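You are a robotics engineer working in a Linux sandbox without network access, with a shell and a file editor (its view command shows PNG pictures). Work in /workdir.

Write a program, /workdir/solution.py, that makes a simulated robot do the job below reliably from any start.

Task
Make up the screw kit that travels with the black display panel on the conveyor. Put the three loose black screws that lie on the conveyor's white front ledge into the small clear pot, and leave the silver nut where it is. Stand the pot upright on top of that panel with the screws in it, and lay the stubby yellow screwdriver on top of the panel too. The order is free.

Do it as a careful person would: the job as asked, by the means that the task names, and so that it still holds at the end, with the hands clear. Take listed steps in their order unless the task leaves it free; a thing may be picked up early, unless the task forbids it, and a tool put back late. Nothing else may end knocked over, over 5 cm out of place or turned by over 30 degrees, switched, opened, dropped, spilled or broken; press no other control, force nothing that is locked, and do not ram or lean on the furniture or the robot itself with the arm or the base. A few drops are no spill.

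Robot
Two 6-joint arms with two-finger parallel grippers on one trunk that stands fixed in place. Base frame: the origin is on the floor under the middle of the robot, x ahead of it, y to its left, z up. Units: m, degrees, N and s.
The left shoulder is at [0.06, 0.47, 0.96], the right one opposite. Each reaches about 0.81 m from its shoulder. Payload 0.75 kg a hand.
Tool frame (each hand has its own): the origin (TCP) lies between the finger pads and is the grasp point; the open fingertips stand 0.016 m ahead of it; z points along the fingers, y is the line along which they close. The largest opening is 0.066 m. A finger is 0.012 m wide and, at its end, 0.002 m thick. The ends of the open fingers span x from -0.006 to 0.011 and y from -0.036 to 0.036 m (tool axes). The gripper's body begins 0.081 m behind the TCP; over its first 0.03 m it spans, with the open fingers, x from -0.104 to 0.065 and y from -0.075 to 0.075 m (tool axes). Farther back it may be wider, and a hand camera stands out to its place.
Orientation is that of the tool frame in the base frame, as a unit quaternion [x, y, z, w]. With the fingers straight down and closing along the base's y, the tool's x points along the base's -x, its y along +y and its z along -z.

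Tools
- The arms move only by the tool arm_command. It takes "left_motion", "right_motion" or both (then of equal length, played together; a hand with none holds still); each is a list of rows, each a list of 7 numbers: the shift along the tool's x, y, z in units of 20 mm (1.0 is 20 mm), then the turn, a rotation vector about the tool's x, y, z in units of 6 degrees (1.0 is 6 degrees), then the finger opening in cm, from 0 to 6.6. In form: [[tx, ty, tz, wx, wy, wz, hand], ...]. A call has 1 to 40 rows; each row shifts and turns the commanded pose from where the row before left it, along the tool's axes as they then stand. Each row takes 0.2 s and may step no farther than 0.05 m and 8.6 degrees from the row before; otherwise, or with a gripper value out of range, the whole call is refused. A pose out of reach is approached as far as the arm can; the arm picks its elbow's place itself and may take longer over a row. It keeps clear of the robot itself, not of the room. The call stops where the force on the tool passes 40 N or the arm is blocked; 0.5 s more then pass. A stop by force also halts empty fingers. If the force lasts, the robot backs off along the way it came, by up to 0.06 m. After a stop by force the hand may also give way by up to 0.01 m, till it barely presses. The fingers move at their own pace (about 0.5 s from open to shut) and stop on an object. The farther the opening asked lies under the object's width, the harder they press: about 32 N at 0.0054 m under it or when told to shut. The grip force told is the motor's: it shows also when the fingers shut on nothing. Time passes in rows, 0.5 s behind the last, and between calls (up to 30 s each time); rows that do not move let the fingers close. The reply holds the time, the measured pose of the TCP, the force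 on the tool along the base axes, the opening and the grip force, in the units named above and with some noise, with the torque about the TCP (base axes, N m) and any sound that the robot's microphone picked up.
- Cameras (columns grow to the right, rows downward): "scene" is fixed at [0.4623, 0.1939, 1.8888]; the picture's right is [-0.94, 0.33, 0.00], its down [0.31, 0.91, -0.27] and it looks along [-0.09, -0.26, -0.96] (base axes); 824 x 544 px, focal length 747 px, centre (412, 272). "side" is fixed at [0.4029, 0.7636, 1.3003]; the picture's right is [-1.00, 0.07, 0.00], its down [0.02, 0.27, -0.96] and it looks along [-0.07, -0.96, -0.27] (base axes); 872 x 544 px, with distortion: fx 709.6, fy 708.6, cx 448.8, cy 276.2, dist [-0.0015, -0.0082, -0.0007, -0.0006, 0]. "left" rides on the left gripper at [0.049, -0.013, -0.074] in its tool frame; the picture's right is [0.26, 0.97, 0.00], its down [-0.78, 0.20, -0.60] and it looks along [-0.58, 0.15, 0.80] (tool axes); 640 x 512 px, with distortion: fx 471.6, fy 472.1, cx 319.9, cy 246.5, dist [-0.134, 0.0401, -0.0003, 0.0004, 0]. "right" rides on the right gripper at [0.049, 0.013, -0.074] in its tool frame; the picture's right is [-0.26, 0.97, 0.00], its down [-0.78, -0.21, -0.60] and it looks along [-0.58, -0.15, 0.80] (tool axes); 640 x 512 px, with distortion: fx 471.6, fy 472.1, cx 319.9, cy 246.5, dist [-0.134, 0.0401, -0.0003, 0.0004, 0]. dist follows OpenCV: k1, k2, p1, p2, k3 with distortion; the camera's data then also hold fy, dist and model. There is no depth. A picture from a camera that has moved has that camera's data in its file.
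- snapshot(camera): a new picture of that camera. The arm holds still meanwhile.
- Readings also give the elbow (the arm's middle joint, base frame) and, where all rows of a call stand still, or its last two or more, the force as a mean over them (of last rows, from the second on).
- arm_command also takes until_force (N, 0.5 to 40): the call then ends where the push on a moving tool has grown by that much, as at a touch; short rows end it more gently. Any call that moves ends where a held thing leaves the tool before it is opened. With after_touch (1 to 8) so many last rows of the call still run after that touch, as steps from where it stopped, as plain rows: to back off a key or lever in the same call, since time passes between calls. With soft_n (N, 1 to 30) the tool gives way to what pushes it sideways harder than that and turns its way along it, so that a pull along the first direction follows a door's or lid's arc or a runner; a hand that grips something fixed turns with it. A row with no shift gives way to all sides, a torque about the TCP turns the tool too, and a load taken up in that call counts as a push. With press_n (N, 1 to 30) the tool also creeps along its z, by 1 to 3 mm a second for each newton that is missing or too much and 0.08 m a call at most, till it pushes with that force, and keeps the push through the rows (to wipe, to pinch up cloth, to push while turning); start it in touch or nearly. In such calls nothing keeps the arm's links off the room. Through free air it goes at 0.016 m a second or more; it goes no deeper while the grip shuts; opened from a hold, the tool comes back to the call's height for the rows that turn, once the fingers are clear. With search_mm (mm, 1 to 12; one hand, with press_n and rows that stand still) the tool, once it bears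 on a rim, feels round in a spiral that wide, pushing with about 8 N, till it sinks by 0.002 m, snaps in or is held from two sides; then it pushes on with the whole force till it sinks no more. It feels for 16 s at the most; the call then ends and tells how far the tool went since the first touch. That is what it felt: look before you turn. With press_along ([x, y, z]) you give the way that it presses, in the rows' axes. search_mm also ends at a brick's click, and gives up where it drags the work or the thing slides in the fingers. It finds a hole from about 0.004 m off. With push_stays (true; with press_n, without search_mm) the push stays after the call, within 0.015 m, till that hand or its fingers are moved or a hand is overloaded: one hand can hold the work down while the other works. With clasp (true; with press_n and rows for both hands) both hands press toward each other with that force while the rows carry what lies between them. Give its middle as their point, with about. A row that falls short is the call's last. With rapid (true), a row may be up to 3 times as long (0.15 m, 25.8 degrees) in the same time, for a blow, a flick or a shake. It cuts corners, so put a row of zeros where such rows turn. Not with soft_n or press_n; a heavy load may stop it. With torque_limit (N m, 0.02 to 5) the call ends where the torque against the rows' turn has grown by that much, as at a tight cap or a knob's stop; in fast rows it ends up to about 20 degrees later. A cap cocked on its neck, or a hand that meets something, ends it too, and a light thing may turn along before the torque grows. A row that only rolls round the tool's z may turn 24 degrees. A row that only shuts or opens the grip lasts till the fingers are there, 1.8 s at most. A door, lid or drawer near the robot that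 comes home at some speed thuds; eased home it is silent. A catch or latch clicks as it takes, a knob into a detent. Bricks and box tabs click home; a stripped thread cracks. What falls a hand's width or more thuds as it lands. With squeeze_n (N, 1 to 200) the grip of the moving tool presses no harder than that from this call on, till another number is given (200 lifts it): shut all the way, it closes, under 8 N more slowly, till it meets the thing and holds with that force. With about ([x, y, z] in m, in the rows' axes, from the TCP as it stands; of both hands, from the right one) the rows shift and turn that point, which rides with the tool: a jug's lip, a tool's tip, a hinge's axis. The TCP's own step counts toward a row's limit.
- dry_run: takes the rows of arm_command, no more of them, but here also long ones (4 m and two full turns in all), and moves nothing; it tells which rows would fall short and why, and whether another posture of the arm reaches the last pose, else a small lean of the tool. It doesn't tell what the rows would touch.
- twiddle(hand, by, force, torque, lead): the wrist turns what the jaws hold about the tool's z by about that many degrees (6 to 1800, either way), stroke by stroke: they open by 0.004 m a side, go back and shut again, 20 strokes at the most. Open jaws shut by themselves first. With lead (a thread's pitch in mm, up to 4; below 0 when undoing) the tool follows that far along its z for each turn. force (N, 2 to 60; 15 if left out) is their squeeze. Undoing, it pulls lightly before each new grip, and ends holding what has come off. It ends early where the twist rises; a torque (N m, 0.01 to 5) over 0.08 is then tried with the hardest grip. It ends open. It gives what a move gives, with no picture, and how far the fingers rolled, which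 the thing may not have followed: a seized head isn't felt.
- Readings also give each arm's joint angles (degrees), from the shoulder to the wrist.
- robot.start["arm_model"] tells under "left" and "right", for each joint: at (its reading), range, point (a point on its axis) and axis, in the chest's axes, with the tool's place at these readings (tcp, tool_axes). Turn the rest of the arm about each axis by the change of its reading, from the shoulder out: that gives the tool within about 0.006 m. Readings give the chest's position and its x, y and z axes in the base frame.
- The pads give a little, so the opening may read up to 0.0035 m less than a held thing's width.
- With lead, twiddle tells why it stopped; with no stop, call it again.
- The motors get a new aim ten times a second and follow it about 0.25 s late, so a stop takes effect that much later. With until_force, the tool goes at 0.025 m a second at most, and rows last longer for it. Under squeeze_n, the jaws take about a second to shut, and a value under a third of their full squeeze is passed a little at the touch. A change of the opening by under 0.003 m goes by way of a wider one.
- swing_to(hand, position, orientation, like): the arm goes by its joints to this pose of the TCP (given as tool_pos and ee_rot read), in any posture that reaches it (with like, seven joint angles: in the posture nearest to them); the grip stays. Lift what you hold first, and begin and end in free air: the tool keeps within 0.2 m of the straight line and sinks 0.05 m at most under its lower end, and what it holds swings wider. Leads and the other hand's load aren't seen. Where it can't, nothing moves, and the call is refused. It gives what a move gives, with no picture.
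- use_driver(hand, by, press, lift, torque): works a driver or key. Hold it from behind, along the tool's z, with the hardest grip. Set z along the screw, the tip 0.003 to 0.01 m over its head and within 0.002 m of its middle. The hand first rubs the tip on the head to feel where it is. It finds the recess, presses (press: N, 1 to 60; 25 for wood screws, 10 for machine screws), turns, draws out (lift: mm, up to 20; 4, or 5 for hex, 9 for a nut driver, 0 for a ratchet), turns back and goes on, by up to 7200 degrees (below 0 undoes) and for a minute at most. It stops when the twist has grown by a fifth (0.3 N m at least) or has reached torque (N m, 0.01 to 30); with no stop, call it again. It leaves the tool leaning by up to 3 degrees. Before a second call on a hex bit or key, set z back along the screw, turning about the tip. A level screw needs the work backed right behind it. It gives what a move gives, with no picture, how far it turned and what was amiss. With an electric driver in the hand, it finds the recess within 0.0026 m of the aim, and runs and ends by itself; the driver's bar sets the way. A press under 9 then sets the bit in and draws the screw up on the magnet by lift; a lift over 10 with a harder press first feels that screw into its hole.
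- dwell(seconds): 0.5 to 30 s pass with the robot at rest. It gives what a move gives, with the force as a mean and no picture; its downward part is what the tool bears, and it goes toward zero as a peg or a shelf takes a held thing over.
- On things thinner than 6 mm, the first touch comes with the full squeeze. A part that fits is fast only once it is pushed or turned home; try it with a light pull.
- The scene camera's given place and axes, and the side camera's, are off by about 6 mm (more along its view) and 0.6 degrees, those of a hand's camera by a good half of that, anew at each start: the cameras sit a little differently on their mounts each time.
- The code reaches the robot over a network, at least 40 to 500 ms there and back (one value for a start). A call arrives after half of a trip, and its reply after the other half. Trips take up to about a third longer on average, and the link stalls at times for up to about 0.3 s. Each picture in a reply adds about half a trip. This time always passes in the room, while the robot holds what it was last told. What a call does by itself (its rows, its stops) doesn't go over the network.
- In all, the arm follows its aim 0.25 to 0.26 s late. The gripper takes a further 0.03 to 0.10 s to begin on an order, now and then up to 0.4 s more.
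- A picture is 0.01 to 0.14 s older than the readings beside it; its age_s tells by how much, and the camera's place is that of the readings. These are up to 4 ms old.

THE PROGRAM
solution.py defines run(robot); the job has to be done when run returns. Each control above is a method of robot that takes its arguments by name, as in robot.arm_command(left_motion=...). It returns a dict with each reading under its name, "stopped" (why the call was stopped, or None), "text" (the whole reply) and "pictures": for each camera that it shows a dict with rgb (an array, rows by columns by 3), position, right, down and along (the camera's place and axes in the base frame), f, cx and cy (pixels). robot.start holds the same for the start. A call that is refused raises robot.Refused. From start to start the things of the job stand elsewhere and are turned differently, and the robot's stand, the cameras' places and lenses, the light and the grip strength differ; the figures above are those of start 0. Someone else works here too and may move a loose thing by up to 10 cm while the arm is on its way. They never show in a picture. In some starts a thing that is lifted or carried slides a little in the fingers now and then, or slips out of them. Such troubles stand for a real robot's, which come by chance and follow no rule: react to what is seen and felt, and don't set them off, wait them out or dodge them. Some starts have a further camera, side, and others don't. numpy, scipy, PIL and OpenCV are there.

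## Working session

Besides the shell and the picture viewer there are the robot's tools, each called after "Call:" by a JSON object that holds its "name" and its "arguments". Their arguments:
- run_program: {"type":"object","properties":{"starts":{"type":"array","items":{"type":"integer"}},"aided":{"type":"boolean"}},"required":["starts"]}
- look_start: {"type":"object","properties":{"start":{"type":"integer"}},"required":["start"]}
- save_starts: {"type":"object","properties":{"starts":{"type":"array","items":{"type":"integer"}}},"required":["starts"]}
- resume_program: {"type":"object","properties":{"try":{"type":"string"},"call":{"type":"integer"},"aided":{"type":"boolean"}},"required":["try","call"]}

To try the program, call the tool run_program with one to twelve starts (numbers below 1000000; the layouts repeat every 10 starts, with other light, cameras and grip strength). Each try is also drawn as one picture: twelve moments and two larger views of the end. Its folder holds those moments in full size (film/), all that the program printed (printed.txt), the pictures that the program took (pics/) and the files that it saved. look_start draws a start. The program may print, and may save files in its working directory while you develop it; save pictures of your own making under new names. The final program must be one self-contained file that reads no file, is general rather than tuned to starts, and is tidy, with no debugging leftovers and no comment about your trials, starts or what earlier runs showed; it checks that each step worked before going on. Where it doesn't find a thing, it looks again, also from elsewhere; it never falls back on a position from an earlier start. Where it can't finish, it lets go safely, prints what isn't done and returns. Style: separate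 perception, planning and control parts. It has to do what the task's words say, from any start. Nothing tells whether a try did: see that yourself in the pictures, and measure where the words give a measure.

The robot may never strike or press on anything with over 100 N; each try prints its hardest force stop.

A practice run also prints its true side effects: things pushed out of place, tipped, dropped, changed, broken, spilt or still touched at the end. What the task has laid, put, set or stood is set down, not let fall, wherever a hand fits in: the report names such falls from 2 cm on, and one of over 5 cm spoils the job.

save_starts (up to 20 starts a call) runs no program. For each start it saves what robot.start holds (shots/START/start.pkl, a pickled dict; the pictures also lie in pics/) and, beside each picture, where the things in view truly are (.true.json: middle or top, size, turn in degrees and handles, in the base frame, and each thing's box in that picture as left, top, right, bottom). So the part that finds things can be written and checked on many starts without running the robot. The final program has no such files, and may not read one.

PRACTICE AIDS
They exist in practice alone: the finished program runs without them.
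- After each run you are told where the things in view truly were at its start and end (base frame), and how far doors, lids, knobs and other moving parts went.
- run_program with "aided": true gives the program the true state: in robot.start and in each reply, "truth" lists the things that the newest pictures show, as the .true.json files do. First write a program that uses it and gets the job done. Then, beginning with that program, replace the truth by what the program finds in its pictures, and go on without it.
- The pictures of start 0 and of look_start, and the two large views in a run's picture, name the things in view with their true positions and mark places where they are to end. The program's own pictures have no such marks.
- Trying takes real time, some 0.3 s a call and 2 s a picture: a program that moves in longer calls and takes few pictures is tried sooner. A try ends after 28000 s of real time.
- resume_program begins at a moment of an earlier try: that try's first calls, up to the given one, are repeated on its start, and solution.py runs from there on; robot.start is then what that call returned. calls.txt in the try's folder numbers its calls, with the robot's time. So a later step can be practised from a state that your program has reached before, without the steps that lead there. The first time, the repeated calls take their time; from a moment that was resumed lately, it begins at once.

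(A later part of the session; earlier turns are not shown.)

```bash
cd /workdir/dev; cat build.sh; cat devtail.py; cat droptail.py; wc -l src/*; cat src/00_head.py src/10_perception.py
```

```text
cd /workdir/dev; cat src/*.py > sol.py; if [ "$1" = final ]; then cp sol.py ../solution.py; else cat sol.py devtail.py > ../solution.py; fi


# ---- development log
import pickle as _pickle, sys as _sys, builtins as _b
np.set_printoptions(precision=4, suppress=True, linewidth=200)
_run = run
_LOG = []
_F = open('trace.txt', 'w')
def print(*a, **k):
    _b.print(*a, **k, file=_F); _F.flush()
class _Spy:
    def __init__(s, r): s._r = r; s.start = r.start; s.Refused = r.Refused; s.n = 0
    def __getattr__(s, name):
        f = getattr(s._r, name)
        def g(**k):
            r = f(**k)
            if name == 'snapshot':
                print(f'#  pic {s.n} {k["camera"]}'); s.n += 1
                _LOG.append(dict(kind='pic', cam=k['camera'], pic={a: b for a, b in r['pictures'][k['camera']].items() if a != 'rgb'}, truth=r.get('truth')))
            else:
                _LOG.append(dict(kind=name, args=k, reply={a: b for a, b in r.items() if a != 'pictures'}))
                extra = [l for l in r['text'].split('\n') if not l.startswith(('left', 'right', 'chest', 'time_s'))]
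                if extra: print('#  TEXT', r['time_s'], extra)
            return r
        return g
_look = Arm.look
def _l(s):
    v = _look(s); _LOG[-1].update(origin=v.origin, axes=v.axes, tcp=s.tcp, tool=s.axes, gap=s.gap); return v
Arm.look = _l
_move = Arm.move
def _m(s, tcp, attitude=None, *a, **k):
    p = s.tcp
    _move(s, tcp, attitude, *a, **k)
    print(f'~  {s.side[0]} t={_LOG[-1]["reply"]["time_s"]} to {tcp} by {((tcp-p)*1e3).round(1)} err {((s.tcp-tcp)*1e3).round(1)} F {s.force} gap {s.gap}')
Arm.move = _m
_send = Arm.send
def _s(s, rows, **k):
    _send(s, rows, **k)
    if _sys._getframe(1).f_code.co_name != 'move': print(f'~    {_sys._getframe(1).f_code.co_name} tcp {s.tcp} F {s.force} gap {s.gap}')
Arm.send = _s
def _fmt(x):
    if isinstance(x, Thing): return f'{x.kind}{x.point}@{x.angle/DEG:.0f}/f{x.floor:.4f}'
    if isinstance(x, Attitude): return f'att{(x.angles/DEG).round()}'
    if isinstance(x, Choice): return f'[{x.cost:.2f} {_fmt(x.attitude)} {x.tcp}]'
    if isinstance(x, Handler): return x.arm.side
    if isinstance(x, Job): return f'job n={x.screws_in_pot} A={x.black_in_pot*1e6:.0f}'
    if isinstance(x, Patch): return f'patch{x.centre}'
    if isinstance(x, (list, tuple)): return '(' + ', '.join(map(_fmt, x)) + ')'
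    if callable(x) or isinstance(x, (View, Layout, Planner)): return '.'
    return f'{x:.4f}' if isinstance(x, float) else str(x)
def _trace(c, name):
    f = getattr(c, name)
    def g(*a, **k):
        r = f(*a, **k)
        print('>', name, _fmt(a[:1]) if name in ('see', 'count_screws') else _fmt(a[1:]), '->', _fmt(r), _fmt(a[0].layout.things) if name in ('map_scene', 'look_closer') else '')
        return r
    setattr(c, name, g)
for _n in ('see', 'grip'): _trace(Handler, _n)
for _n in ('choose_hand', 'map_scene', 'look_closer', 'count_screws', 'take'): _trace(Job, _n)
def run(robot):
    try: _run(_Spy(robot))
    finally:
        _pickle.dump(_LOG, open('log.pkl', 'wb'))
        for l in open('trace.txt'):
            if l.startswith(('SETBACK', 'Setback', 'Not done', 'Done')): _b.print(l.rstrip()[:200])

# ---- practice only: let go of things on the way, to try the recovery
_pending = {}
_carry = Handler.carry
_state = dict(drop=False)
def _c(s, tcp, attitude):
    if not _pending:
        rng = _state['rng'] = np.random.default_rng(int(abs(np.sum(s.arm.robot.start['pictures']['scene']['rgb'], dtype=np.int64))))
        _pending.update({k: int(rng.integers(1, 2 if k == SCREW else 4)) for k in KINDS})
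    if np.linalg.norm(tcp - s.arm.tcp) > 0.052 and _pending.get(s.load, 0) and len(s.way_back) > _pending[s.load]:
        _pending[s.load] = 0; _state['drop'] = True
    _carry(s, tcp, attitude)
Handler.carry = _c
_send2 = Arm.send
def _s2(s, rows, **k):
    if _state['drop']:
        _state['drop'] = False
        n = int(_state['rng'].integers(1, len(rows) - 1))
        rows = rows[:n + 3]
        for r in rows[n:]: r[6] = s.gap * 100 + 0.5
        _send2(s, rows); s.set_fingers(0)
        raise Setback(f'TEST DROP at {s.tcp}')
    _send2(s, rows, **k)
Arm.send = _s2
   77 src/00_head.py
  362 src/10_perception.py
  330 src/20_planning.py
  205 src/30_control.py
  374 src/40_job.py
 1348 total
"""Make up the screw kit: three screws into the pot, pot and screwdriver onto the panel.

The fixed camera maps the conveyor. Every grasp and every release is then steered by the
hand's own camera, which is calibrated on the fingertips, because the motors' readings
are too coarse for a screw. Lengths are in metres and angles in radians.
"""
from collections import Counter
from dataclasses import dataclass, replace
from itertools import combinations, product

import cv2
import numpy as np
from scipy import ndimage
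from scipy.optimize import least_squares
from scipy.spatial.transform import Rotation

DEG = np.pi / 180
UP = np.array([0.0, 0.0, 1.0])

SCREW, POT, DRIVER = "screw", "pot", "screwdriver"

# Nominal sizes of the furniture and of the things; heights are confirmed by touch.
LEDGE_Z, LEDGE_WIDTH = 0.900, 0.130
PANEL_Z, PANEL_HUMP_Z, PANEL_LENGTH, PANEL_WIDTH = 1.021, 1.050, 0.452, 0.206
SCREEN_LENGTH, SCREEN_WIDTH, FRAME_WIDTH = 0.232, 0.182, 0.012
POT_HEIGHT, POT_RIM_RADIUS, POT_FOOT_RADIUS, CONTENT_DEPTH = 0.030, 0.0189, 0.0161, 0.022
SCREW_COUNT, SCREW_LENGTH, SCREW_AXIS_HEIGHT = 3, 0.020, 0.0035
HANDLE_RADIUS, HANDLE_SETBACK, DRIVER_TIP_REACH = 0.0165, 0.005, 0.070

# The gripper in its tool frame. A finger section is (z, least x, greatest x, inner y, outer y),
# with y counted outward from the edge of the gap.
FULL_GAP = 0.066
FINGERTIP = np.array([0.0025, 0.0, 0.016])
FINGER_SECTIONS = np.array([[0.016, -0.0025, 0.0075, 0.0000, 0.002],
                            [-0.004, -0.0100, 0.0145, 0.0015, 0.008],
                            [-0.024, -0.0175, 0.0215, 0.0030, 0.017],
                            [-0.045, -0.0260, 0.0300, 0.0045, 0.021],
                            [-0.060, -0.0260, 0.0300, 0.0055, 0.022]])


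def turn(vector):
    """The rotation matrix of a rotation vector (or of many)."""
    return Rotation.from_rotvec(vector).as_matrix()


def rotation_vector(matrix):
    return Rotation.from_matrix(matrix).as_rotvec()


def heading(angle):
    """The level unit vector at that angle from the base's x."""
    return np.stack([np.cos(angle), np.sin(angle), np.zeros_like(angle)], axis=-1)


def bearing(vector):
    return np.arctan2(vector[..., 1], vector[..., 0])


def wrapped(angle, period=2 * np.pi):
    return (angle + period / 2) % period - period / 2


def apart(a, b):
    """The distance of two points as seen from above."""
    return np.linalg.norm((a - b)[..., :2], axis=-1)


def at_height(point, z):
    return np.array([point[0], point[1], z])


def finger_corners(gap, side):
    """Corner points of one finger (side is 1 or -1) in the tool frame."""
    return np.array([[x, side * (gap / 2 + y), z] for z, x0, x1, y0, y1 in FINGER_SECTIONS
                     for x in (x0, x1) for y in (y0, y1)])


# ======================================================================== perception

def is_panel(floor):
    return floor > (LEDGE_Z + PANEL_Z) / 2


@dataclass(eq=False)
class Thing:
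    """A loose thing: a point on it, the height of what bears it, and the way its tip points."""
    kind: str
    point: np.ndarray
    floor: float
    angle: float = 0.0

    @property
    def spine(self):
        """Points along the thing's length; only the screwdriver needs more than one."""
        reaches = np.linspace(-0.02, DRIVER_TIP_REACH, 7) if self.kind == DRIVER else [0.0]
        return np.array([self.point + reach * heading(self.angle) for reach in reaches])

    def set_on(self, spot):
        """The same thing, borne at that point of a surface."""
        return replace(self, point=spot + (self.point[2] - self.floor) * UP, floor=spot[2])

    def surroundings(self, reach):
        return Patch(at_height(self.point, self.floor), reach, reach)


@dataclass
class Patch:
    """A level rectangle of a surface; `half_x` runs along the heading `angle`."""
    centre: np.ndarray
    half_x: float
    half_y: float
    angle: float = 0.0

    def grid(self, step, height=0.0, margin=0.0):
        return level_grid(self.centre + height * UP, self.half_x + margin, self.half_y + margin,
                          step, self.angle)

    def inset(self, points):
        """How far points lie within the rectangle's edge."""
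        local = abs((points - self.centre) @ turn(self.angle * UP))
        return np.minimum(self.half_x - local[..., 0], self.half_y - local[..., 1])


class View:
    """A picture together with its camera; `blind` marks pixels that the fingers cover."""

    def __init__(self, picture, origin=None, axes=None):
        self.rgb = np.asarray(picture["rgb"], np.float32)
        self.origin = np.asarray(picture["position"], float) if origin is None else origin
        self.axes = camera_axes(picture) if axes is None else axes
        self.focal = np.array([picture["f"], picture.get("fy", picture["f"])])
        self.centre = np.array([picture["cx"], picture["cy"]])
        self.distortion = np.asarray(picture.get("dist", np.zeros(5)), float)
        self.grey = self.rgb.mean(2)
        self.dark = 0.4 * np.percentile(self.grey, 92)
        self.blind = np.zeros(self.grey.shape, np.uint8)

    def project(self, points):
        local = (points - self.origin) @ self.axes
        depth = np.maximum(local[..., 2], 1e-3)
        x, y = local[..., 0] / depth, local[..., 1] / depth
        k1, k2, p1, p2, k3 = self.distortion
        r2 = np.minimum(x * x + y * y, 1.5)
        radial = 1 + r2 * (k1 + r2 * (k2 + r2 * k3))
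        bent = np.stack([x * radial + 2 * p1 * x * y + p2 * (r2 + 2 * x * x),
                         y * radial + 2 * p2 * x * y + p1 * (r2 + 2 * y * y)], axis=-1)
        return np.clip(bent * self.focal + self.centre, -3000, 3000).astype(np.float32)

    def hide(self, corners):
        """Mark the dark body that lies within these corners as blocking the sight."""
        body = np.zeros_like(self.blind)
        cv2.fillConvexPoly(body, cv2.convexHull(self.project(corners).astype(np.int32)), 1)
        labels, count = ndimage.label(body & (self.grey < 1.35 * self.dark))
        if count:
            body = labels == 1 + np.argmax(np.bincount(labels.ravel())[1:])
            self.blind |= cv2.dilate(body.astype(np.uint8), np.ones((5, 5), np.uint8))

    def sample(self, points, image=None):
        """The picture's values at a 2-d array of points, and which of them are in sight."""
        pixels = self.project(points)
        values = cv2.remap(self.rgb if image is None else image, pixels, None, cv2.INTER_LINEAR,
                           borderMode=cv2.BORDER_REPLICATE)
        hidden = cv2.remap(self.blind, pixels, None, cv2.INTER_NEAREST, borderValue=1)
        return values, hidden == 0

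    def pixel_size(self, point):
        return np.linalg.norm(point - self.origin) / self.focal[0]


def camera_axes(picture):
    axes = np.column_stack([picture["right"], picture["down"], picture["along"]])
    return Rotation.from_matrix(axes).as_matrix()


def level_grid(centre, half_x, half_y, step, angle=0.0):
    """Points of a level plane; rows run along the heading `angle`, columns across it."""
    a = np.arange(-round(half_x / step), round(half_x / step) + 1) * step
    b = np.arange(-round(half_y / step), round(half_y / step) + 1) * step
    return (centre + a[:, None, None] * heading(angle)
            + b[None, :, None] * heading(angle + np.pi / 2))


def blobs(mask, least_pixels):
    """The connected parts of a mask, each as (window, mask within the window)."""
    labels, _ = ndimage.label(mask, np.ones((3, 3)))
    for number, box in enumerate(ndimage.find_objects(labels), 1):
        if np.count_nonzero(labels[box] == number) >= least_pixels:
            pad = max(part.stop - part.start for part in box) // 2 + 3
            window = tuple(slice(max(part.start - pad, 0), part.stop + pad) for part in box)
            yield window, labels[window] == number


def long_axis(points):
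    return np.linalg.svd(points - points.mean(0), full_matrices=False)[2][0]


def find_fingertips(view, gap):
    """The inner front corners of both fingertips, in a view given in the tool frame."""
    corners = []
    for side in (1, -1):
        expected = np.array([FINGER_SECTIONS[0, 2], side * gap / 2, FINGERTIP[2]])
        grid = level_grid(expected, 0.014, 0.014, 0.0001)
        grey = view.sample(grid)[0].mean(2)
        black, white = np.percentile(grey, [2, 85])
        parts = [grid[window][part] for window, part in blobs(grey < (black + white) / 2, 1000)]
        if not parts or black > 0.5 * white:
            return None
        outward = np.array([-1.0, side, 0.0])
        finger = max(parts, key=lambda points: (points @ outward).max())
        corners.append(finger[np.argmin(finger @ outward)])
    span = corners[0] - corners[1]
    if abs(span[1] / gap - 1) > 0.13 or abs(span[0] / gap) > 0.035:
        return None
    return np.array(corners)


def find_screws(view, patch):
    """Black screws on a lighter ground; the point is the middle of the screw's length."""
    pixel = view.pixel_size(patch.centre)
    step = np.clip(pixel / 2, 0.00025, 0.0006)
    grid = patch.grid(step, SCREW_AXIS_HEIGHT, SCREW_LENGTH)
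    colour, in_sight = view.sample(grid)
    grey = colour.mean(2)
    span = np.ones((int(0.022 / step),) * 2, np.uint8)
    ground = cv2.morphologyEx(cv2.blur(grey, (7, 7)), cv2.MORPH_CLOSE, span)
    shade = grey / np.maximum(ground, 1)
    bright = 0.5 * np.percentile(ground, 90)
    black = (shade < (0.5 if pixel > 0.0008 else 0.33)) & in_sight
    screws = []
    for window, part in blobs(ndimage.binary_fill_holes(black), 45e-6 / step ** 2):
        distance = ndimage.distance_transform_edt(~part) * step
        ring = (distance > 0.002) & (distance < 0.004) & in_sight[window]
        if not in_sight[window][distance < 1.5 * step].all() or not ring.any():
            continue
        points = grid[window][part]
        axis = long_axis(points)
        along, across = (points - points.mean(0)) @ axis, points @ np.cross(UP, axis)
        blackness = 1 - np.percentile(shade[window][part], 40)
        if (0.014 < np.ptp(along) < 0.028 and 0.005 < np.ptp(across) < 0.014
                and len(points) * step ** 2 < 220e-6 and blackness > 0.62
                and np.percentile(grey[window][ring], 35) > bright):
            middle = (along.max() + along.min()) / 2
            head_first = across[along < middle].std() > across[along > middle].std()
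            screws.append(Thing(SCREW, points.mean(0) + middle * axis, patch.centre[2],
                                bearing(axis if head_first else -axis)))
    return [screw for screw in screws if patch.inset(screw.point) > 0]


def pot_outline(view, rims, normals):
    """Where the outline of a pot with each rim centre lies, along each outward normal."""
    drop = view.origin[2] - rims[:, 2:]
    shrink = drop / (drop + POT_HEIGHT)
    feet = rims + (1 - shrink) * (view.origin - rims) * [1, 1, 0]
    rim = rims[:, None] + POT_RIM_RADIUS * normals
    foot = feet[:, None] + POT_FOOT_RADIUS * shrink[:, None] * normals
    return np.where(((rim - foot) * normals).sum(2, keepdims=True) > 0, rim, foot)


def pot_scores(view, grey, rims, reach, filled):
    """For each rim centre, the share of the outline in sight that shows a sharp step in brightness.

    The step is taken over `reach` to either side, and must exceed the change just beyond the outline
    and along it. A `filled` pot must also be black inside.
    """
    normals = heading(np.linspace(0, 2 * np.pi, 48, endpoint=False))
    outline = pot_outline(view, rims, normals)
    (inner, inner_seen), (outer, outer_seen), (beyond, _) = (
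        view.sample(outline + offset * reach * normals, grey) for offset in (-1, 1, 3))
    ahead, behind = (view.sample(outline + offset * reach * np.cross(UP, normals), grey)[0]
                     for offset in (1, -1))
    unrest = np.maximum(abs(np.log(beyond / outer)), 1.3 * abs(np.log(ahead / behind)))
    step = np.clip((abs(np.log(outer / inner)) - unrest) / 0.03, -0.3, 1) * (inner > view.dark)
    seen = inner_seen & outer_seen
    if filled:
        wall = np.median(inner, axis=1, keepdims=True)
        content = view.sample(rims[:, None] + 0.006 * normals - CONTENT_DEPTH * UP, grey)[0]
        step *= (content < 0.5 * wall).mean(1, keepdims=True) > 0.15
        step *= abs(inner - wall) < 0.25 * wall
    else:
        step = np.where(inner < outer, step, np.minimum(step, 0.8)) * (outer > view.dark)
        seen = seen * np.where(outer > view.dark, 1.0, 0.4)
    return (step * seen).sum(1) / np.maximum(seen.sum(1), 0.45 * len(normals))


def find_pot(view, patch):
    """The upright pot, by its faint outline; the point is the centre of its rim.

    The screen mirrors lights that may pass for a pot, so there its screws must show as well.
    """
    grey = cv2.GaussianBlur(view.grey, (0, 0), 0.8) + 5
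    pixel, filled = view.pixel_size(patch.centre + POT_HEIGHT * UP), is_panel(patch.centre[2])
    rims = patch.grid(0.002, POT_HEIGHT).reshape(-1, 3)
    coarse = np.concatenate([pot_scores(view, grey, part, max(0.002, 1.5 * pixel), filled)
                             for part in np.array_split(rims, 8)])
    near = []
    for _ in range(3):
        distance = apart(rims, rims[np.argmax(coarse)])
        seed = rims[(distance < 0.005) & (coarse > coarse.max() - 0.1)].mean(0)
        coarse[distance < 0.005] = -1
        sight = (seed - view.origin) / (seed - view.origin)[2]
        near += [level_grid(seed + rise * sight, 0.0036, 0.0036, 0.0003).reshape(-1, 3)
                 for rise in np.linspace(-0.012, 0.012, 13)]
    near = np.vstack(near)
    fine = pot_scores(view, grey, near, max(0.0005, 1.5 * pixel), filled)
    if fine.max() < (0.62 if patch.half_y > 0.02 else 0.52):
        return []
    best = (fine > fine.max() - 0.03) & (apart(near, near[np.argmax(fine)]) < 0.006)
    return [Thing(POT, near[best].mean(0), patch.centre[2])]


def find_driver(view, patch):
    """The screwdriver, by the two yellow ends of its handle; the point is in its thickest part."""
    step = 0.0006
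    grid = patch.grid(step, HANDLE_RADIUS, 0.04)
    colour, in_sight = view.sample(grid)
    red, green, blue = np.moveaxis(cv2.blur(colour, (3, 3)), -1, 0)
    yellow = (blue < 0.72 * green) & (green > 0.68 * red) & (green < 1.1 * red) & (red > 70)
    spots = [grid[window][part] for window, part in blobs(yellow & in_sight, 12e-6 / step ** 2)]
    for ends in combinations(sorted(spots, key=len, reverse=True)[:8], 2):
        first, second = (end.mean(0) for end in ends)
        middle, angle = (first + second) / 2, bearing(second - first)
        if 0.028 < apart(first, second) < 0.056 and is_handle(view, ends, middle, angle):
            angle = max(angle, angle + np.pi, key=lambda way: shaft_contrast(view, middle, way))
            return [Thing(DRIVER, middle - HANDLE_SETBACK * heading(angle), patch.centre[2],
                          wrapped(angle))]
    return []


def is_handle(view, ends, middle, angle):
    """Whether two yellow spots are as wide as the handle's ends, with a dark grip between."""
    widths = [np.ptp(end @ heading(angle + np.pi / 2)) for end in ends]
    grip, in_sight = view.sample(level_grid(middle, 0.005, 0.008, 0.001, angle))
    yellow = view.sample(np.vstack(ends)[None, ::5])[0]
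    stretch = np.linalg.norm(view.origin - middle) / (view.origin - middle)[2]
    return (in_sight.all() and np.median(grip.max(2)) < 0.6 * np.median(yellow.max(2))
            and min(widths) > 0.012 and 0.022 < max(widths) < 0.044 * stretch)


def shaft_contrast(view, handle, angle):
    """How plainly a thin line leads away from the handle in that direction."""
    strip = level_grid(handle + 0.05 * heading(angle), 0.012, 0.016, 0.001, angle)
    grey = view.sample(strip)[0].mean(2)
    left, line, right = grey[:, :-12], grey[:, 6:-6], grey[:, 12:]
    return (abs(2 * line - left - right) - abs(left - right)).max(1).mean()


FINDERS = {SCREW: find_screws, POT: find_pot, DRIVER: find_driver}


def find_things(view, patch):
    """All loose things on a patch, without screws in the pot and parts of the screwdriver."""
    things = []
    for kind in (DRIVER, POT, SCREW):
        taken = [point for thing in things for point in thing.spine]
        things += [thing for thing in FINDERS[kind](view, patch)
                   if all(apart(thing.point, point) > POT_FOOT_RADIUS for point in taken)]
    return things


def black_area_in(view, pot):
    """How much of the pot's floor the screws cover, in a view from straight above."""
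    step = 0.00025
    grid = level_grid(pot.point - CONTENT_DEPTH * UP, POT_RIM_RADIUS, POT_RIM_RADIUS, step)
    grey, radius = view.sample(grid)[0].mean(2), apart(grid, pot.point)
    wall = np.median(grey[(radius > POT_FOOT_RADIUS) & (radius < POT_RIM_RADIUS)])
    return np.count_nonzero((grey < 0.5 * wall) & (radius < POT_FOOT_RADIUS)) * step ** 2


@dataclass
class Conveyor:
    """The ledge, the panel and its screen. Their x leads from the ledge to the panel."""
    ledge: Patch
    panel: Patch
    screen: Patch

    @property
    def inward(self):
        return heading(self.ledge.angle)

    def ledge_at(self, y):
        """The point of the ledge's middle line that has this y."""
        lengthwise = np.cross(UP, self.inward)
        return self.ledge.centre + lengthwise * (y - self.ledge.centre[1]) / lengthwise[1]


def find_ledge(view):
    """The middle and the heading of the first white band ahead of the robot."""
    step, best = 0.002, None
    width = round(LEDGE_WIDTH / step)
    for angle in np.arange(-15, 15.1, 0.5) * DEG:
        grid = level_grid(np.array([0.38, 0.0, LEDGE_Z]), 0.24, 0.4, step, angle)[:, ::4]
        colour, in_sight = view.sample(grid)
        profile = (colour.min(2) * in_sight).sum(1) / np.maximum(in_sight.sum(1), 10)
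        strips = np.lib.stride_tricks.sliding_window_view(profile, width + 7)
        band, gap_behind = strips[:, 3:width - 4].min(1), strips[:, width - 2:].min(1)
        rise = band - (strips[:, 0] + gap_behind) / 2
        front = np.argmax(rise)
        if best is None or rise[front] > best[0]:
            middle = grid[front].mean(0) + (1.5 * step + LEDGE_WIDTH / 2) * heading(angle)
            best = rise[front], middle, angle
    return best[1:] if best[0] > 30 else None


def find_conveyor(view):
    """The ledge, and behind it the black panel with the lighter screen in its frame."""
    ledge = find_ledge(view)
    if ledge is None:
        return None
    middle, angle = ledge
    step = 0.002
    grid = level_grid(at_height(middle + 0.2 * heading(angle), PANEL_Z), 0.17, 0.6, step, angle)
    colour, in_sight = view.sample(grid)
    light = colour.max(2)
    dark = light < 0.36 * np.percentile(light[in_sight], 90)
    darkness = (np.where(dark, 1, -1) * in_sight).astype(np.float32)
    x, y, _ = np.moveaxis(level_grid(np.zeros(3), PANEL_WIDTH / 2 + 0.01,
                                     PANEL_LENGTH / 2 + 0.01, step), -1, 0)
    body = (abs(x) < PANEL_WIDTH / 2) & (abs(y) < PANEL_LENGTH / 2)
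    best = None
    for side in (1, -1):
        offset = side * ((PANEL_LENGTH - SCREEN_LENGTH) / 2 - FRAME_WIDTH)
        screen = (abs(x) < SCREEN_WIDTH / 2) & (abs(y - offset) < SCREEN_LENGTH / 2)
        frame = body & ~screen & (side * (y - offset) > -SCREEN_LENGTH / 2)
        pattern = np.select([frame, body & ~screen], [4, 1], -1).astype(np.float32)
        weight = cv2.matchTemplate(abs(darkness), abs(pattern), cv2.TM_CCORR)
        match = (cv2.matchTemplate(darkness, pattern, cv2.TM_CCORR)
                 / np.maximum(weight, 0.6 * abs(pattern).sum()))
        row, column = np.unravel_index(np.argmax(match), match.shape)
        score = match[row, column]
        if best is None or score > best[0]:
            panel = grid[row + pattern.shape[0] // 2, column + pattern.shape[1] // 2]
            best = score, panel, panel + offset * heading(angle + np.pi / 2)
    if best[0] < 0.5:
        return None
    return Conveyor(Patch(middle, LEDGE_WIDTH / 2, 0.5, angle),
                    Patch(best[1], PANEL_WIDTH / 2, PANEL_LENGTH / 2, angle),
                    Patch(best[2], SCREEN_WIDTH / 2, SCREEN_LENGTH / 2, angle))
```

```bash
cd /workdir/dev; cat src/20_planning.py src/30_control.py
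```

```text
# ========================================================================== planning

WRIST_BEHIND_TCP, ARM_LENGTH = 0.200, 0.606
EASY_REACH, FULL_REACH = 0.560, 0.590
LEAST_TWIST = 15 * DEG
OPEN_GAP = {SCREW: 0.020, POT: 0.054, DRIVER: 0.054}
SHANK_SHIFT = 0.0035
DROP_DEPTH = 0.010
SIGHT = np.array([-0.46, 0.0, 0.89])
SWIVELS = np.arange(0, 360, 15) * DEG


@dataclass(frozen=True)
class Attitude:
    """How a hand is turned. Each angle may also be an array, for many candidates at once.

    With all three at zero the fingers point down and the hand's camera is on the side away
    from the robot. Pitch tips the fingers toward the camera's side, roll along their line
    of closing, and yaw turns the whole about the vertical, which keeps a load level.
    """
    yaw: float
    pitch: float = 0.0
    roll: float = 0.0

    @property
    def angles(self):
        return np.stack([self.yaw, self.pitch, self.roll], axis=-1)

    @property
    def axes(self):
        return Rotation.from_euler("ZYX", self.angles * [1, -1, 1] + [0, 0, np.pi]).as_matrix()

    def swivelled(self, swivels):
        return Attitude(self.yaw + swivels, self.pitch + 0 * swivels, self.roll + 0 * swivels)

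    @staticmethod
    def of(axes):
        yaw, pitch, roll = Rotation.from_matrix(axes).as_euler("ZYX")
        return Attitude(yaw, -pitch, wrapped(roll - np.pi))

    @staticmethod
    def grid(yaws, pitches, rolls):
        """All combinations of these angles, given in degrees."""
        return Attitude(*(part.ravel() * DEG for part in np.meshgrid(yaws, pitches, rolls)))


@dataclass
class Choice:
    """The best pose for a step, and what it costs; an infinite cost means that none will do."""
    cost: float = np.inf
    tcp: np.ndarray = None
    attitude: Attitude = None
    twist: float = None


def box_distance(centre, half_sizes, angle):
    axes = turn(angle * UP)

    def distance(points):
        excess = abs((points - centre) @ axes) - half_sizes
        return np.linalg.norm(np.maximum(excess, 0), axis=-1) + np.minimum(excess.max(-1), 0)
    return distance


def rod_distance(start, end, radius):
    line = end - start

    def distance(points):
        share = np.clip((points - start) @ line / (line @ line), 0, 1)
        return np.linalg.norm(points - start - share[..., None] * line, axis=-1) - radius
    return distance


def pot_distance(rim):
    def distance(points):
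        side, above = apart(points, rim) - POT_RIM_RADIUS, points[..., 2] - rim[2]
        return np.where((side > 0) & (above > 0), np.hypot(side, above), np.maximum(side, above))
    return distance


def shapes_of(thing):
    """Distance functions of a thing; a screw is too low to be in a hand's way."""
    if thing.kind == DRIVER:
        axis = heading(thing.angle)
        return [rod_distance(thing.point - 0.008 * axis, thing.point + 0.018 * axis, 0.018),
                rod_distance(thing.point, thing.point + DRIVER_TIP_REACH * axis, 0.004)]
    return [pot_distance(thing.point)] if thing.kind == POT else []


@dataclass
class Layout:
    """What is known to be where."""
    conveyor: Conveyor
    things: list

    def every(self, kind):
        return [thing for thing in self.things if thing.kind == kind]

    def the(self, kind):
        return next(iter(self.every(kind)), None)

    def shift(self, offset):
        self.things = [replace(thing, point=thing.point + offset) for thing in self.things]

    def take_over(self, seen):
        """Put newly seen things in the place of what was known of them."""
        self.things = seen + [old for old in self.things if not any(
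            new.kind == old.kind and (new.kind != SCREW or apart(new.point, old.point) < 0.015)
            for new in seen)]

    def obstacles(self, besides=None):
        """Distance functions of all that a hand must keep off, the furniture with a margin."""
        ledge, panel, screen = self.conveyor.ledge, self.conveyor.panel, self.conveyor.screen
        pallet = ledge.centre + (ledge.half_x + 0.15) * self.conveyor.inward
        hump = at_height(panel.centre - 1.45 * (screen.centre - panel.centre), PANEL_HUMP_Z)
        boxes = [(pallet, [0.15, 2.0, 0.025]), (hump - 0.1 * UP, [panel.half_x, 0.09, 0.1]),
                 (panel.centre - 0.1 * UP, [panel.half_x + 0.012, panel.half_y + 0.03, 0.102])]
        return ([box_distance(centre, half_sizes, ledge.angle) for centre, half_sizes in boxes]
                + [shape for thing in self.things if thing.kind != besides
                   for shape in shapes_of(thing)])


def hand_points(gap):
    """Points on the fingers, their rail, the camera and its bracket, in the tool frame."""
    def block(xs, ys, zs):
        return np.stack(np.meshgrid(xs, ys, zs), axis=-1).reshape(-1, 3)
    fingers = [finger_corners(gap, side) for side in (1, -1)]
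    between = [(corners[4:] + corners[:-4]) / 2 for corners in fingers]
    return np.vstack(fingers + between + [
        block([-0.028, 0.022], np.linspace(-0.075, 0.075, 5), [-0.075, -0.105]),
        block([0.040, 0.068], [-0.028, 0.028], [-0.070, -0.100]),
        block([-0.070, -0.108], [-0.024, 0.024], [-0.100, -0.145])])


def wrist_posture(shoulder, tcp, axes):
    """The line from the shoulder to the wrist, and the last joint's turn from its dead spot."""
    arm = tcp - WRIST_BEHIND_TCP * axes[..., 2] - shoulder
    reach = np.linalg.norm(arm, axis=-1, keepdims=True)
    slope = np.arcsin(arm[..., 2:] / reach) - np.arccos(np.minimum(reach / ARM_LENGTH, 1))
    forearm = np.cos(slope) * heading(bearing(arm)) + np.sin(slope) * UP
    return arm, bearing(np.einsum("...i,...ij->...j", forearm, axes)) % (2 * np.pi)


def sight_slant(attitude):
    """The angle from the vertical under which the camera sees the fingertips."""
    return np.arccos(np.clip(-(attitude.axes @ SIGHT)[..., 2], -1, 1))


def lean_costs(attitudes, easy_pitch, easy_roll):
    return (attitudes.pitch / (easy_pitch * DEG)) ** 2 + (attitudes.roll / (easy_roll * DEG)) ** 2


def total_cost(choices):
    return sum(choice.cost for choice in choices)


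def tip_to_tcp(tip, attitude):
    return tip - attitude.axes @ FINGERTIP


def tcp_through(point, attitude, depth):
    """The TCP that has the fingers' middle line through a point and their tips `depth` under it."""
    along = attitude.axes[..., 2]
    return tip_to_tcp(point - np.asarray(depth)[..., None] * along / along[..., 2:], attitude)


def grip_tcp(thing, attitude):
    """The TCP for gripping a thing. For a screw the fingertips stand on either side of its shank."""
    if thing.kind == POT:
        return tcp_through(thing.point - 0.008 * UP, attitude, 0.013)
    low_corner = (0.005 * abs(np.sin(attitude.pitch))
                  + OPEN_GAP[thing.kind] / 2 * abs(np.sin(attitude.roll)))
    if thing.kind == DRIVER:
        return tcp_through(thing.point, attitude, HANDLE_RADIUS - np.maximum(low_corner, 0.006))
    return tcp_through(thing.point + SHANK_SHIFT * heading(thing.angle), attitude,
                       SCREW_AXIS_HEIGHT - low_corner)


def drop_offset(attitude, gap, screw_middle):
    """Where the fingertips go, from the rim's centre, so that fingers and screw clear the wall.

    `screw_middle` is how far the screw's middle lies from the fingertips along the tool's x.
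    The screw gets more room than the fingers, since it would catch on the rim and they slide in.
    """
    axes, reach = attitude.axes, SCREW_LENGTH / 2 + 0.004
    outline = [axes @ [screw_middle + end * reach, side * 0.004, -SCREW_AXIS_HEIGHT]
               for end in (1, -1) for side in (1, -1)]
    for side in (1, -1):
        corners = (finger_corners(gap, side) - FINGERTIP) @ axes.T
        for low, high in zip(corners[:4], corners[4:8]):
            outline.append(low + (high - low) * (DROP_DEPTH - low[2]) / (high[2] - low[2]))
    shifts = level_grid(-DROP_DEPTH * UP, 0.012, 0.012, 0.0005).reshape(-1, 3)
    widest = apart(shifts[:, None], -np.array(outline)).max(1)
    return shifts[np.argmin(widest)]


def viewpoint(point, attitude, height):
    """The TCP from which the camera sees a point between the fingertips, these at that height."""
    sight = attitude.axes @ SIGHT
    return tip_to_tcp(point + sight * (height - point[2]) / sight[..., 2:], attitude)


def carried(thing, start, end):
    """Where a thing gets to when the hand that holds it goes level from one pose to another."""
    swivel = end.attitude.yaw - start.attitude.yaw
    return replace(thing, point=end.tcp + turn(swivel * UP) @ (thing.point - start.tcp),
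                   floor=thing.floor + end.tcp[2] - start.tcp[2], angle=thing.angle + swivel)


def place_for(conveyor, kind):
    """The patch where a thing belongs; the screwdriver keeps to one end, to leave room for the pot."""
    screen = conveyor.screen
    if kind != DRIVER:
        return screen
    shift = 0.45 * (screen.centre - conveyor.panel.centre)
    return replace(screen, centre=screen.centre + shift, half_y=screen.half_y - np.linalg.norm(shift))


@dataclass
class Planner:
    """Chooses poses for one arm. With a `twist`, the wrist must get there from it by a short turn."""
    shoulder: np.ndarray
    layout: Layout
    twist: float = None

    def after(self, choice):
        return replace(self, twist=choice.twist)

    def best(self, tcp, attitudes, costs, gap, headroom, besides=None):
        """The pose that is least awkward for reach, for the wrist's range, for room and for sight.

        `headroom` is the height by which the hand must be able to rise from there, and `besides`
        the kind of thing that it may touch.
        """
        axes = attitudes.axes
        tcp = np.broadcast_to(tcp, (len(axes), 3))
        arm, twist = wrist_posture(self.shoulder, tcp, axes)
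        reach, from_stop = np.linalg.norm(arm + headroom * UP, axis=1), abs(wrapped(twist))
        turning = 0 * twist if self.twist is None else abs(twist - self.twist)
        local = hand_points(gap)
        points = tcp[:, None] + local @ axes.transpose(0, 2, 1)
        above_ledge = np.where(local[:, 2] < -0.02, points[..., 2] - LEDGE_Z, 1.0)
        room = np.min([distance(points) for distance in self.layout.obstacles(besides)]
                      + [above_ledge], axis=0)
        room = (room - 0.07 * np.linalg.norm(local - FINGERTIP, axis=1)).min(1)
        slant = sight_slant(attitudes)
        costs = (costs + 40 * np.maximum(reach - EASY_REACH, 0) + 300 * np.maximum(0.005 - room, 0)
                 + 3 * np.maximum(slant - 25 * DEG, 0)
                 + 2 * np.maximum(2 * LEAST_TWIST - from_stop, 0) + 0.3 * turning)
        costs[(reach > FULL_REACH) | (room < -0.003) | (slant > 55 * DEG)
              | (from_stop < LEAST_TWIST) | (turning > 130 * DEG)] = np.inf
        index = np.argmin(costs)
        return Choice(costs[index], tcp[index], Attitude(*attitudes.angles[index]), twist[index])

    def look(self, point, height):
        """The pose for looking down on a point as straight as can be."""
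        attitudes = Attitude.grid(np.arange(-90, 91, 15), np.arange(15, 61, 4), [0])
        return self.best(viewpoint(point, attitudes, height), attitudes,
                         3 * sight_slant(attitudes) + 0.3 * abs(attitudes.yaw), FULL_GAP, 0.0)

    def grips(self, thing):
        """The best grips on a thing, one for each pitch and each way round, the cheapest first."""
        if thing.kind == POT:
            outward = bearing(thing.point - self.shoulder) / DEG
            yaws, rolls = outward + np.arange(0, 360, 10).reshape(2, -1), [0]
        else:
            skews = np.arange(-30, 31, 10) if thing.kind == SCREW else np.arange(-20, 21, 5)
            yaws, rolls = thing.angle / DEG + np.add.outer([0, 180], skews), np.arange(-24, 25, 4)
        choices = []
        for way, pitch in product(yaws, np.arange(-30, 43, 6)):
            attitudes = Attitude.grid(way, [pitch], rolls)
            costs = lean_costs(attitudes, 20 if thing.kind == SCREW else 35, 9)
            if thing.kind != POT:
                costs += (wrapped(attitudes.yaw - thing.angle, np.pi) / (10 * DEG)) ** 2
            choices.append(self.best(grip_tcp(thing, attitudes), attitudes, costs,
                                     OPEN_GAP[thing.kind], 0.07, thing.kind))
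        return sorted(choices, key=lambda choice: choice.cost)

    def screw_drop(self):
        """The pose for dipping the fingertips into the pot."""
        attitudes = Attitude.grid(np.arange(0, 360, 15), np.arange(-12, 37, 4), np.arange(-16, 17, 4))
        return self.best(tcp_through(self.layout.the(POT).point, attitudes, DROP_DEPTH), attitudes,
                         lean_costs(attitudes, 20, 14), 0.01, 0.04, POT)

    def setting_down(self, thing, grip, patch):
        """The pose for setting a thing, held as in `grip`, on the best spot of a patch."""
        attitudes = grip.attitude.swivelled(SWIVELS)
        others = [point for other in self.layout.things if other is not thing
                  for point in other.spine]
        choices = []
        for spot in patch.grid(0.02, margin=-0.035).reshape(-1, 3):
            there = replace(thing.set_on(spot), angle=thing.angle + SWIVELS)
            inset = patch.inset(there.spine).min(0)
            free = np.min([apart(there.spine, point).min(0) for point in others] + [inset + 1], 0)
            costs = 40 * (max(0.07 - patch.inset(spot), 0) + np.maximum(0.03 - inset, 0)
                          + np.maximum(0.085 - free, 0))
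            costs[(inset < 0.005) | (free < 0.045)] = np.inf
            choices.append(self.best(grip_tcp(there, attitudes), attitudes, costs,
                                     OPEN_GAP[thing.kind], 0.04, thing.kind))
        return min(choices, key=lambda choice: choice.cost)

    def move(self, thing, patch):
        """A grip and the release that goes with it: on a patch, or without one in the pot."""
        best = Choice(), Choice()
        for grip in self.grips(thing):
            if grip.cost < total_cost(best):
                then = self.after(grip)
                release = then.setting_down(thing, grip, patch) if patch else then.screw_drop()
                best = min(best, (grip, release), key=total_cost)
        return best

    def way(self, thing, grip, end):
        """Poses that lead toward the TCP `end`: low along the ledge, and up before the panel."""
        low = grip.tcp[2] + 0.048
        way = [(at_height(grip.tcp, low), grip.attitude)]
        if end[2] > PANEL_Z:
            conveyor = self.layout.conveyor
            ahead = ((replace(thing, angle=thing.angle + SWIVELS).spine - thing.point)
                     @ conveyor.inward).max(0)
            feet = [self.after(grip).best(
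                at_height(conveyor.ledge_at(y), low)
                + np.minimum(0.04 - ahead, inset)[:, None] * conveyor.inward,
                grip.attitude.swivelled(SWIVELS), 30 * abs(inset) + 10 * abs(y - end[1]),
                OPEN_GAP[thing.kind], end[2] - low, thing.kind)
                for inset, y in product((0.0, -0.02), (end[1], grip.tcp[1]))]
            foot = min(feet, key=lambda choice: choice.cost)
            way += [(foot.tcp, foot.attitude), (at_height(foot.tcp, end[2]), foot.attitude)]
        return way


# =========================================================================== control

class Setback(Exception):
    """A step did not work; the job looks anew and goes on from what it sees."""


class Linkage:
    """The kinematics of one arm, from the model that the robot gives."""
    MOVING = [0, 1, 3, 4, 5, 6]

    def __init__(self, start, side):
        model = start["arm_model"][side]
        chest, chest_axes = np.array(start["chest position"]), np.array(start["chest axes"])
        self.points = chest + np.array(model["point"])[self.MOVING] @ chest_axes
        axes = np.array(model["axis"])[self.MOVING] @ chest_axes
        self.axes = axes / np.linalg.norm(axes, axis=1, keepdims=True)
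        self.home = np.array(model["at"])[self.MOVING] * DEG
        self.limits = np.array(model["range"])[self.MOVING].T * DEG
        self.tcp = chest + np.array(model["tcp"]) @ chest_axes
        self.tool = Rotation.from_matrix((np.array(model["tool_axes"]) @ chest_axes).T).as_matrix()
        self.shoulder = self.points[1]

    def forward(self, joints):
        """The TCP, the tool's axes and the Jacobian at these joint angles."""
        rotation, shift, axes, points = np.eye(3), np.zeros(3), [], []
        for axis, point, step in zip(self.axes, self.points,
                                     turn(self.axes * (joints - self.home)[:, None])):
            axes.append(rotation @ axis)
            points.append(rotation @ point + shift)
            rotation = rotation @ step
            shift = points[-1] - rotation @ point
        tcp = rotation @ self.tcp + shift
        return tcp, rotation @ self.tool, np.hstack([np.cross(axes, tcp - points), axes]).T

    def inverse(self, tcp, axes, joints):
        """The joint angles for a pose, near the given ones."""
        for _ in range(25):
            now, now_axes, jacobian = self.forward(joints)
            error = np.concatenate([tcp - now, rotation_vector(axes @ now_axes.T)])
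            if abs(error).max() < 1e-5:
                return joints
            step = np.linalg.solve(jacobian.T @ jacobian + 1e-6 * np.eye(6), jacobian.T @ error)
            joints = joints + step * min(1, 0.3 / abs(step).max())
        raise Setback("a pose is out of reach")


class Arm:
    """One arm, with its gripper and its camera.

    A joint only starts to move once its command leads it by some slack. The slack of each
    joint in each direction is learnt from the readings and added to every command.
    """

    def __init__(self, robot, side):
        self.robot, self.side = robot, side
        self.linkage = Linkage(robot.start, side)
        self.slack = np.array([[-0.2, -1.2, -0.8, -0.1, -0.45, -0.25],
                               [0.2, 0.5, 0.45, 0.1, 0.35, 0.25]]) * DEG
        self.opening = FULL_GAP
        self.read(robot.start)
        self.command = self.joints
        self.told_mount = self.mount = self.mount_in(robot.start["pictures"][side])

    def read(self, reply):
        def value(name):
            return np.array(reply[f"{self.side}_{name}"], float)
        self.tcp = value("tool_pos")
        self.axes = Rotation.from_quat(value("ee_rot")).as_matrix()
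        self.gap, self.force = float(value("finger_gap")), value("wrist_force")
        self.joints = self.linkage.inverse(self.tcp, self.axes,
                                           value("joint angles")[Linkage.MOVING] * DEG)

    @property
    def tip(self):
        return self.tcp + self.axes @ FINGERTIP

    @property
    def twist(self):
        return wrist_posture(self.linkage.shoulder, self.tcp, self.axes)[1]

    # ---- the camera

    def picture(self):
        return self.robot.snapshot(camera=self.side)["pictures"][self.side]

    def mount_in(self, picture):
        """The camera's place and axes in the tool frame, as the robot tells them."""
        return (picture["position"] - self.tcp) @ self.axes, self.axes.T @ camera_axes(picture)

    def measure_mount(self):
        """Where the camera truly sits, from the open fingertips against a white ground."""
        picture = self.picture()
        self.read(self.robot.dwell(seconds=0.5))
        origin, axes = self.told_mount = self.mount_in(picture)
        corners = find_fingertips(View(picture, origin, axes), self.gap)
        if corners is None:
            return None
        span = corners[0] - corners[1]
        twist = turn((np.pi / 2 - bearing(span)) * UP)
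        middle = np.array([FINGER_SECTIONS[0, 2], 0.0, FINGERTIP[2]])
        scale = self.gap / np.linalg.norm(span)
        return middle + scale * twist @ (origin - corners.mean(0)), twist @ axes

    def look(self):
        """A view from the hand; its told place also brings the tool's pose up to date."""
        picture = self.picture()
        self.axes = camera_axes(picture) @ self.told_mount[1].T
        self.tcp = picture["position"] - self.axes @ self.told_mount[0]
        self.joints = self.linkage.inverse(self.tcp, self.axes, self.joints)
        view = View(picture, self.tcp + self.axes @ self.mount[0], self.axes @ self.mount[1])
        for side in (1, -1):
            view.hide(self.tcp + finger_corners(self.gap, side) @ self.axes.T)
        return view

    # ---- moving

    def rows_to(self, command):
        """Rows that take the commanded pose to that of these joint angles."""
        (tcp, axes, _), (end, end_axes, _) = map(self.linkage.forward, (self.command, command))
        rotation = rotation_vector(axes.T @ end_axes)
        count = 1 + int(max(np.linalg.norm(end - tcp) / 0.048, np.linalg.norm(rotation) / (8 * DEG)))
        self.command = command
        return [np.concatenate([(end - tcp) @ axes @ turn(rotation * k / count) / count / 0.02,
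                                rotation / count / (6 * DEG), [round(self.opening * 100, 3)]]).tolist()
                for k in range(count)]

    def send(self, rows, **options):
        for first in range(0, len(rows), 40):
            reply = self.robot.arm_command(**{f"{self.side}_motion": rows[first:first + 40]},
                                           **options)
            self.read(reply)
            if reply["stopped"]:
                self.command = self.joints
                raise Setback(f"the {self.side} arm was {reply['stopped']}")

    def unwound(self, tcp, attitude):
        """An attitude's angles, with the yaw counted within the wrist's range."""
        arm, twist = wrist_posture(self.linkage.shoulder, tcp, attitude.axes)
        about = bearing(arm) + twist
        return replace(attitude, yaw=about + wrapped(attitude.yaw - about)).angles

    def move(self, tcp, attitude=None, speed=0.15, rest=1):
        """Go along a straight line, and learn the slack from where the joints come to rest."""
        first = self.unwound(self.tcp, Attitude.of(self.axes))
        last = first if attitude is None else self.unwound(tcp, attitude)
        count = 1 + int(max(np.linalg.norm(tcp - self.tcp) / (0.2 * speed),
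                            np.linalg.norm(last - first) / (7 * DEG)))
        path = [self.joints]
        for share in np.arange(1, count + 1) / count:
            path.append(self.linkage.inverse(self.tcp + share * (tcp - self.tcp),
                                             Attitude(*(first + share * (last - first))).axes,
                                             path[-1]))
        low, high = self.linkage.limits
        if ((path[-1] < low + DEG) | (path[-1] > high - DEG)).any():
            raise Setback("a pose is beyond a joint's range")
        lead, ways, rows = self.command - self.joints, np.zeros(6), []
        for before, after in zip(path, path[1:]):
            ways = np.where(abs(after - before) * count > 0.04 * DEG, np.sign(after - before), ways)
            lead = np.select([ways < 0, ways > 0], self.slack, lead)
            if not rows:
                rows += self.rows_to(before + lead)
            rows += self.rows_to(after + lead)
        self.send(rows + self.rows_to(self.command) * rest)
        lead = self.command - self.joints
        self.slack = np.where([ways < 0, ways > 0], lead, self.slack)

    def settle(self, tcp, attitude, tolerance=0.0012, speed=0.08):
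        """Go to a pose, and correct until the readings agree with it."""
        for attempt in range(4):
            askew = np.linalg.norm(rotation_vector(self.axes.T @ attitude.axes)) > 1.5 * DEG
            off = apart(self.tcp, tcp) > tolerance or abs(self.tcp[2] - tcp[2]) > 2 * tolerance
            if not (askew or off):
                return
            self.move(tcp, attitude if askew else None, speed)
        if np.linalg.norm(self.tcp - tcp) > 0.012:
            raise Setback(f"the {self.side} hand does not get to where it is sent")

    def touch_down(self, height, keep_touch=False):
        """Sink in small steps to about that height of the TCP, until the hand stops; then ease off."""
        slack, stalled = self.slack, 0
        self.move(at_height(self.tcp, min(height + 0.004, self.tcp[2] - 0.003)), speed=0.03)
        self.slack = slack
        step = np.linalg.solve(self.linkage.forward(self.joints)[2], [0, 0, -0.002, 0, 0, 0])
        while stalled < 2:
            before = self.tcp[2]
            if before < height - 0.012:
                raise Setback("no surface is felt where one should be")
            self.send(self.rows_to(self.command + step))
            stalled = stalled + 1 if before - self.tcp[2] < 0.0007 else 0
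        self.send(self.rows_to(self.command - (1 if keep_touch else 2) * step))

    def set_fingers(self, opening, squeeze=200):
        self.opening = float(np.clip(opening, 0, FULL_GAP))
        self.send(self.rows_to(self.command) * 2, squeeze_n=squeeze)

    def anchor(self):
        """In free air, tie the commanded pose to a known one again."""
        joints = self.joints
        self.read(self.robot.swing_to(
            hand=self.side, position=self.tcp.tolist(),
            orientation=Rotation.from_matrix(self.axes).as_quat().tolist(),
            like=(np.insert(joints, 2, 0) / DEG).tolist()))
        self.command = joints
```

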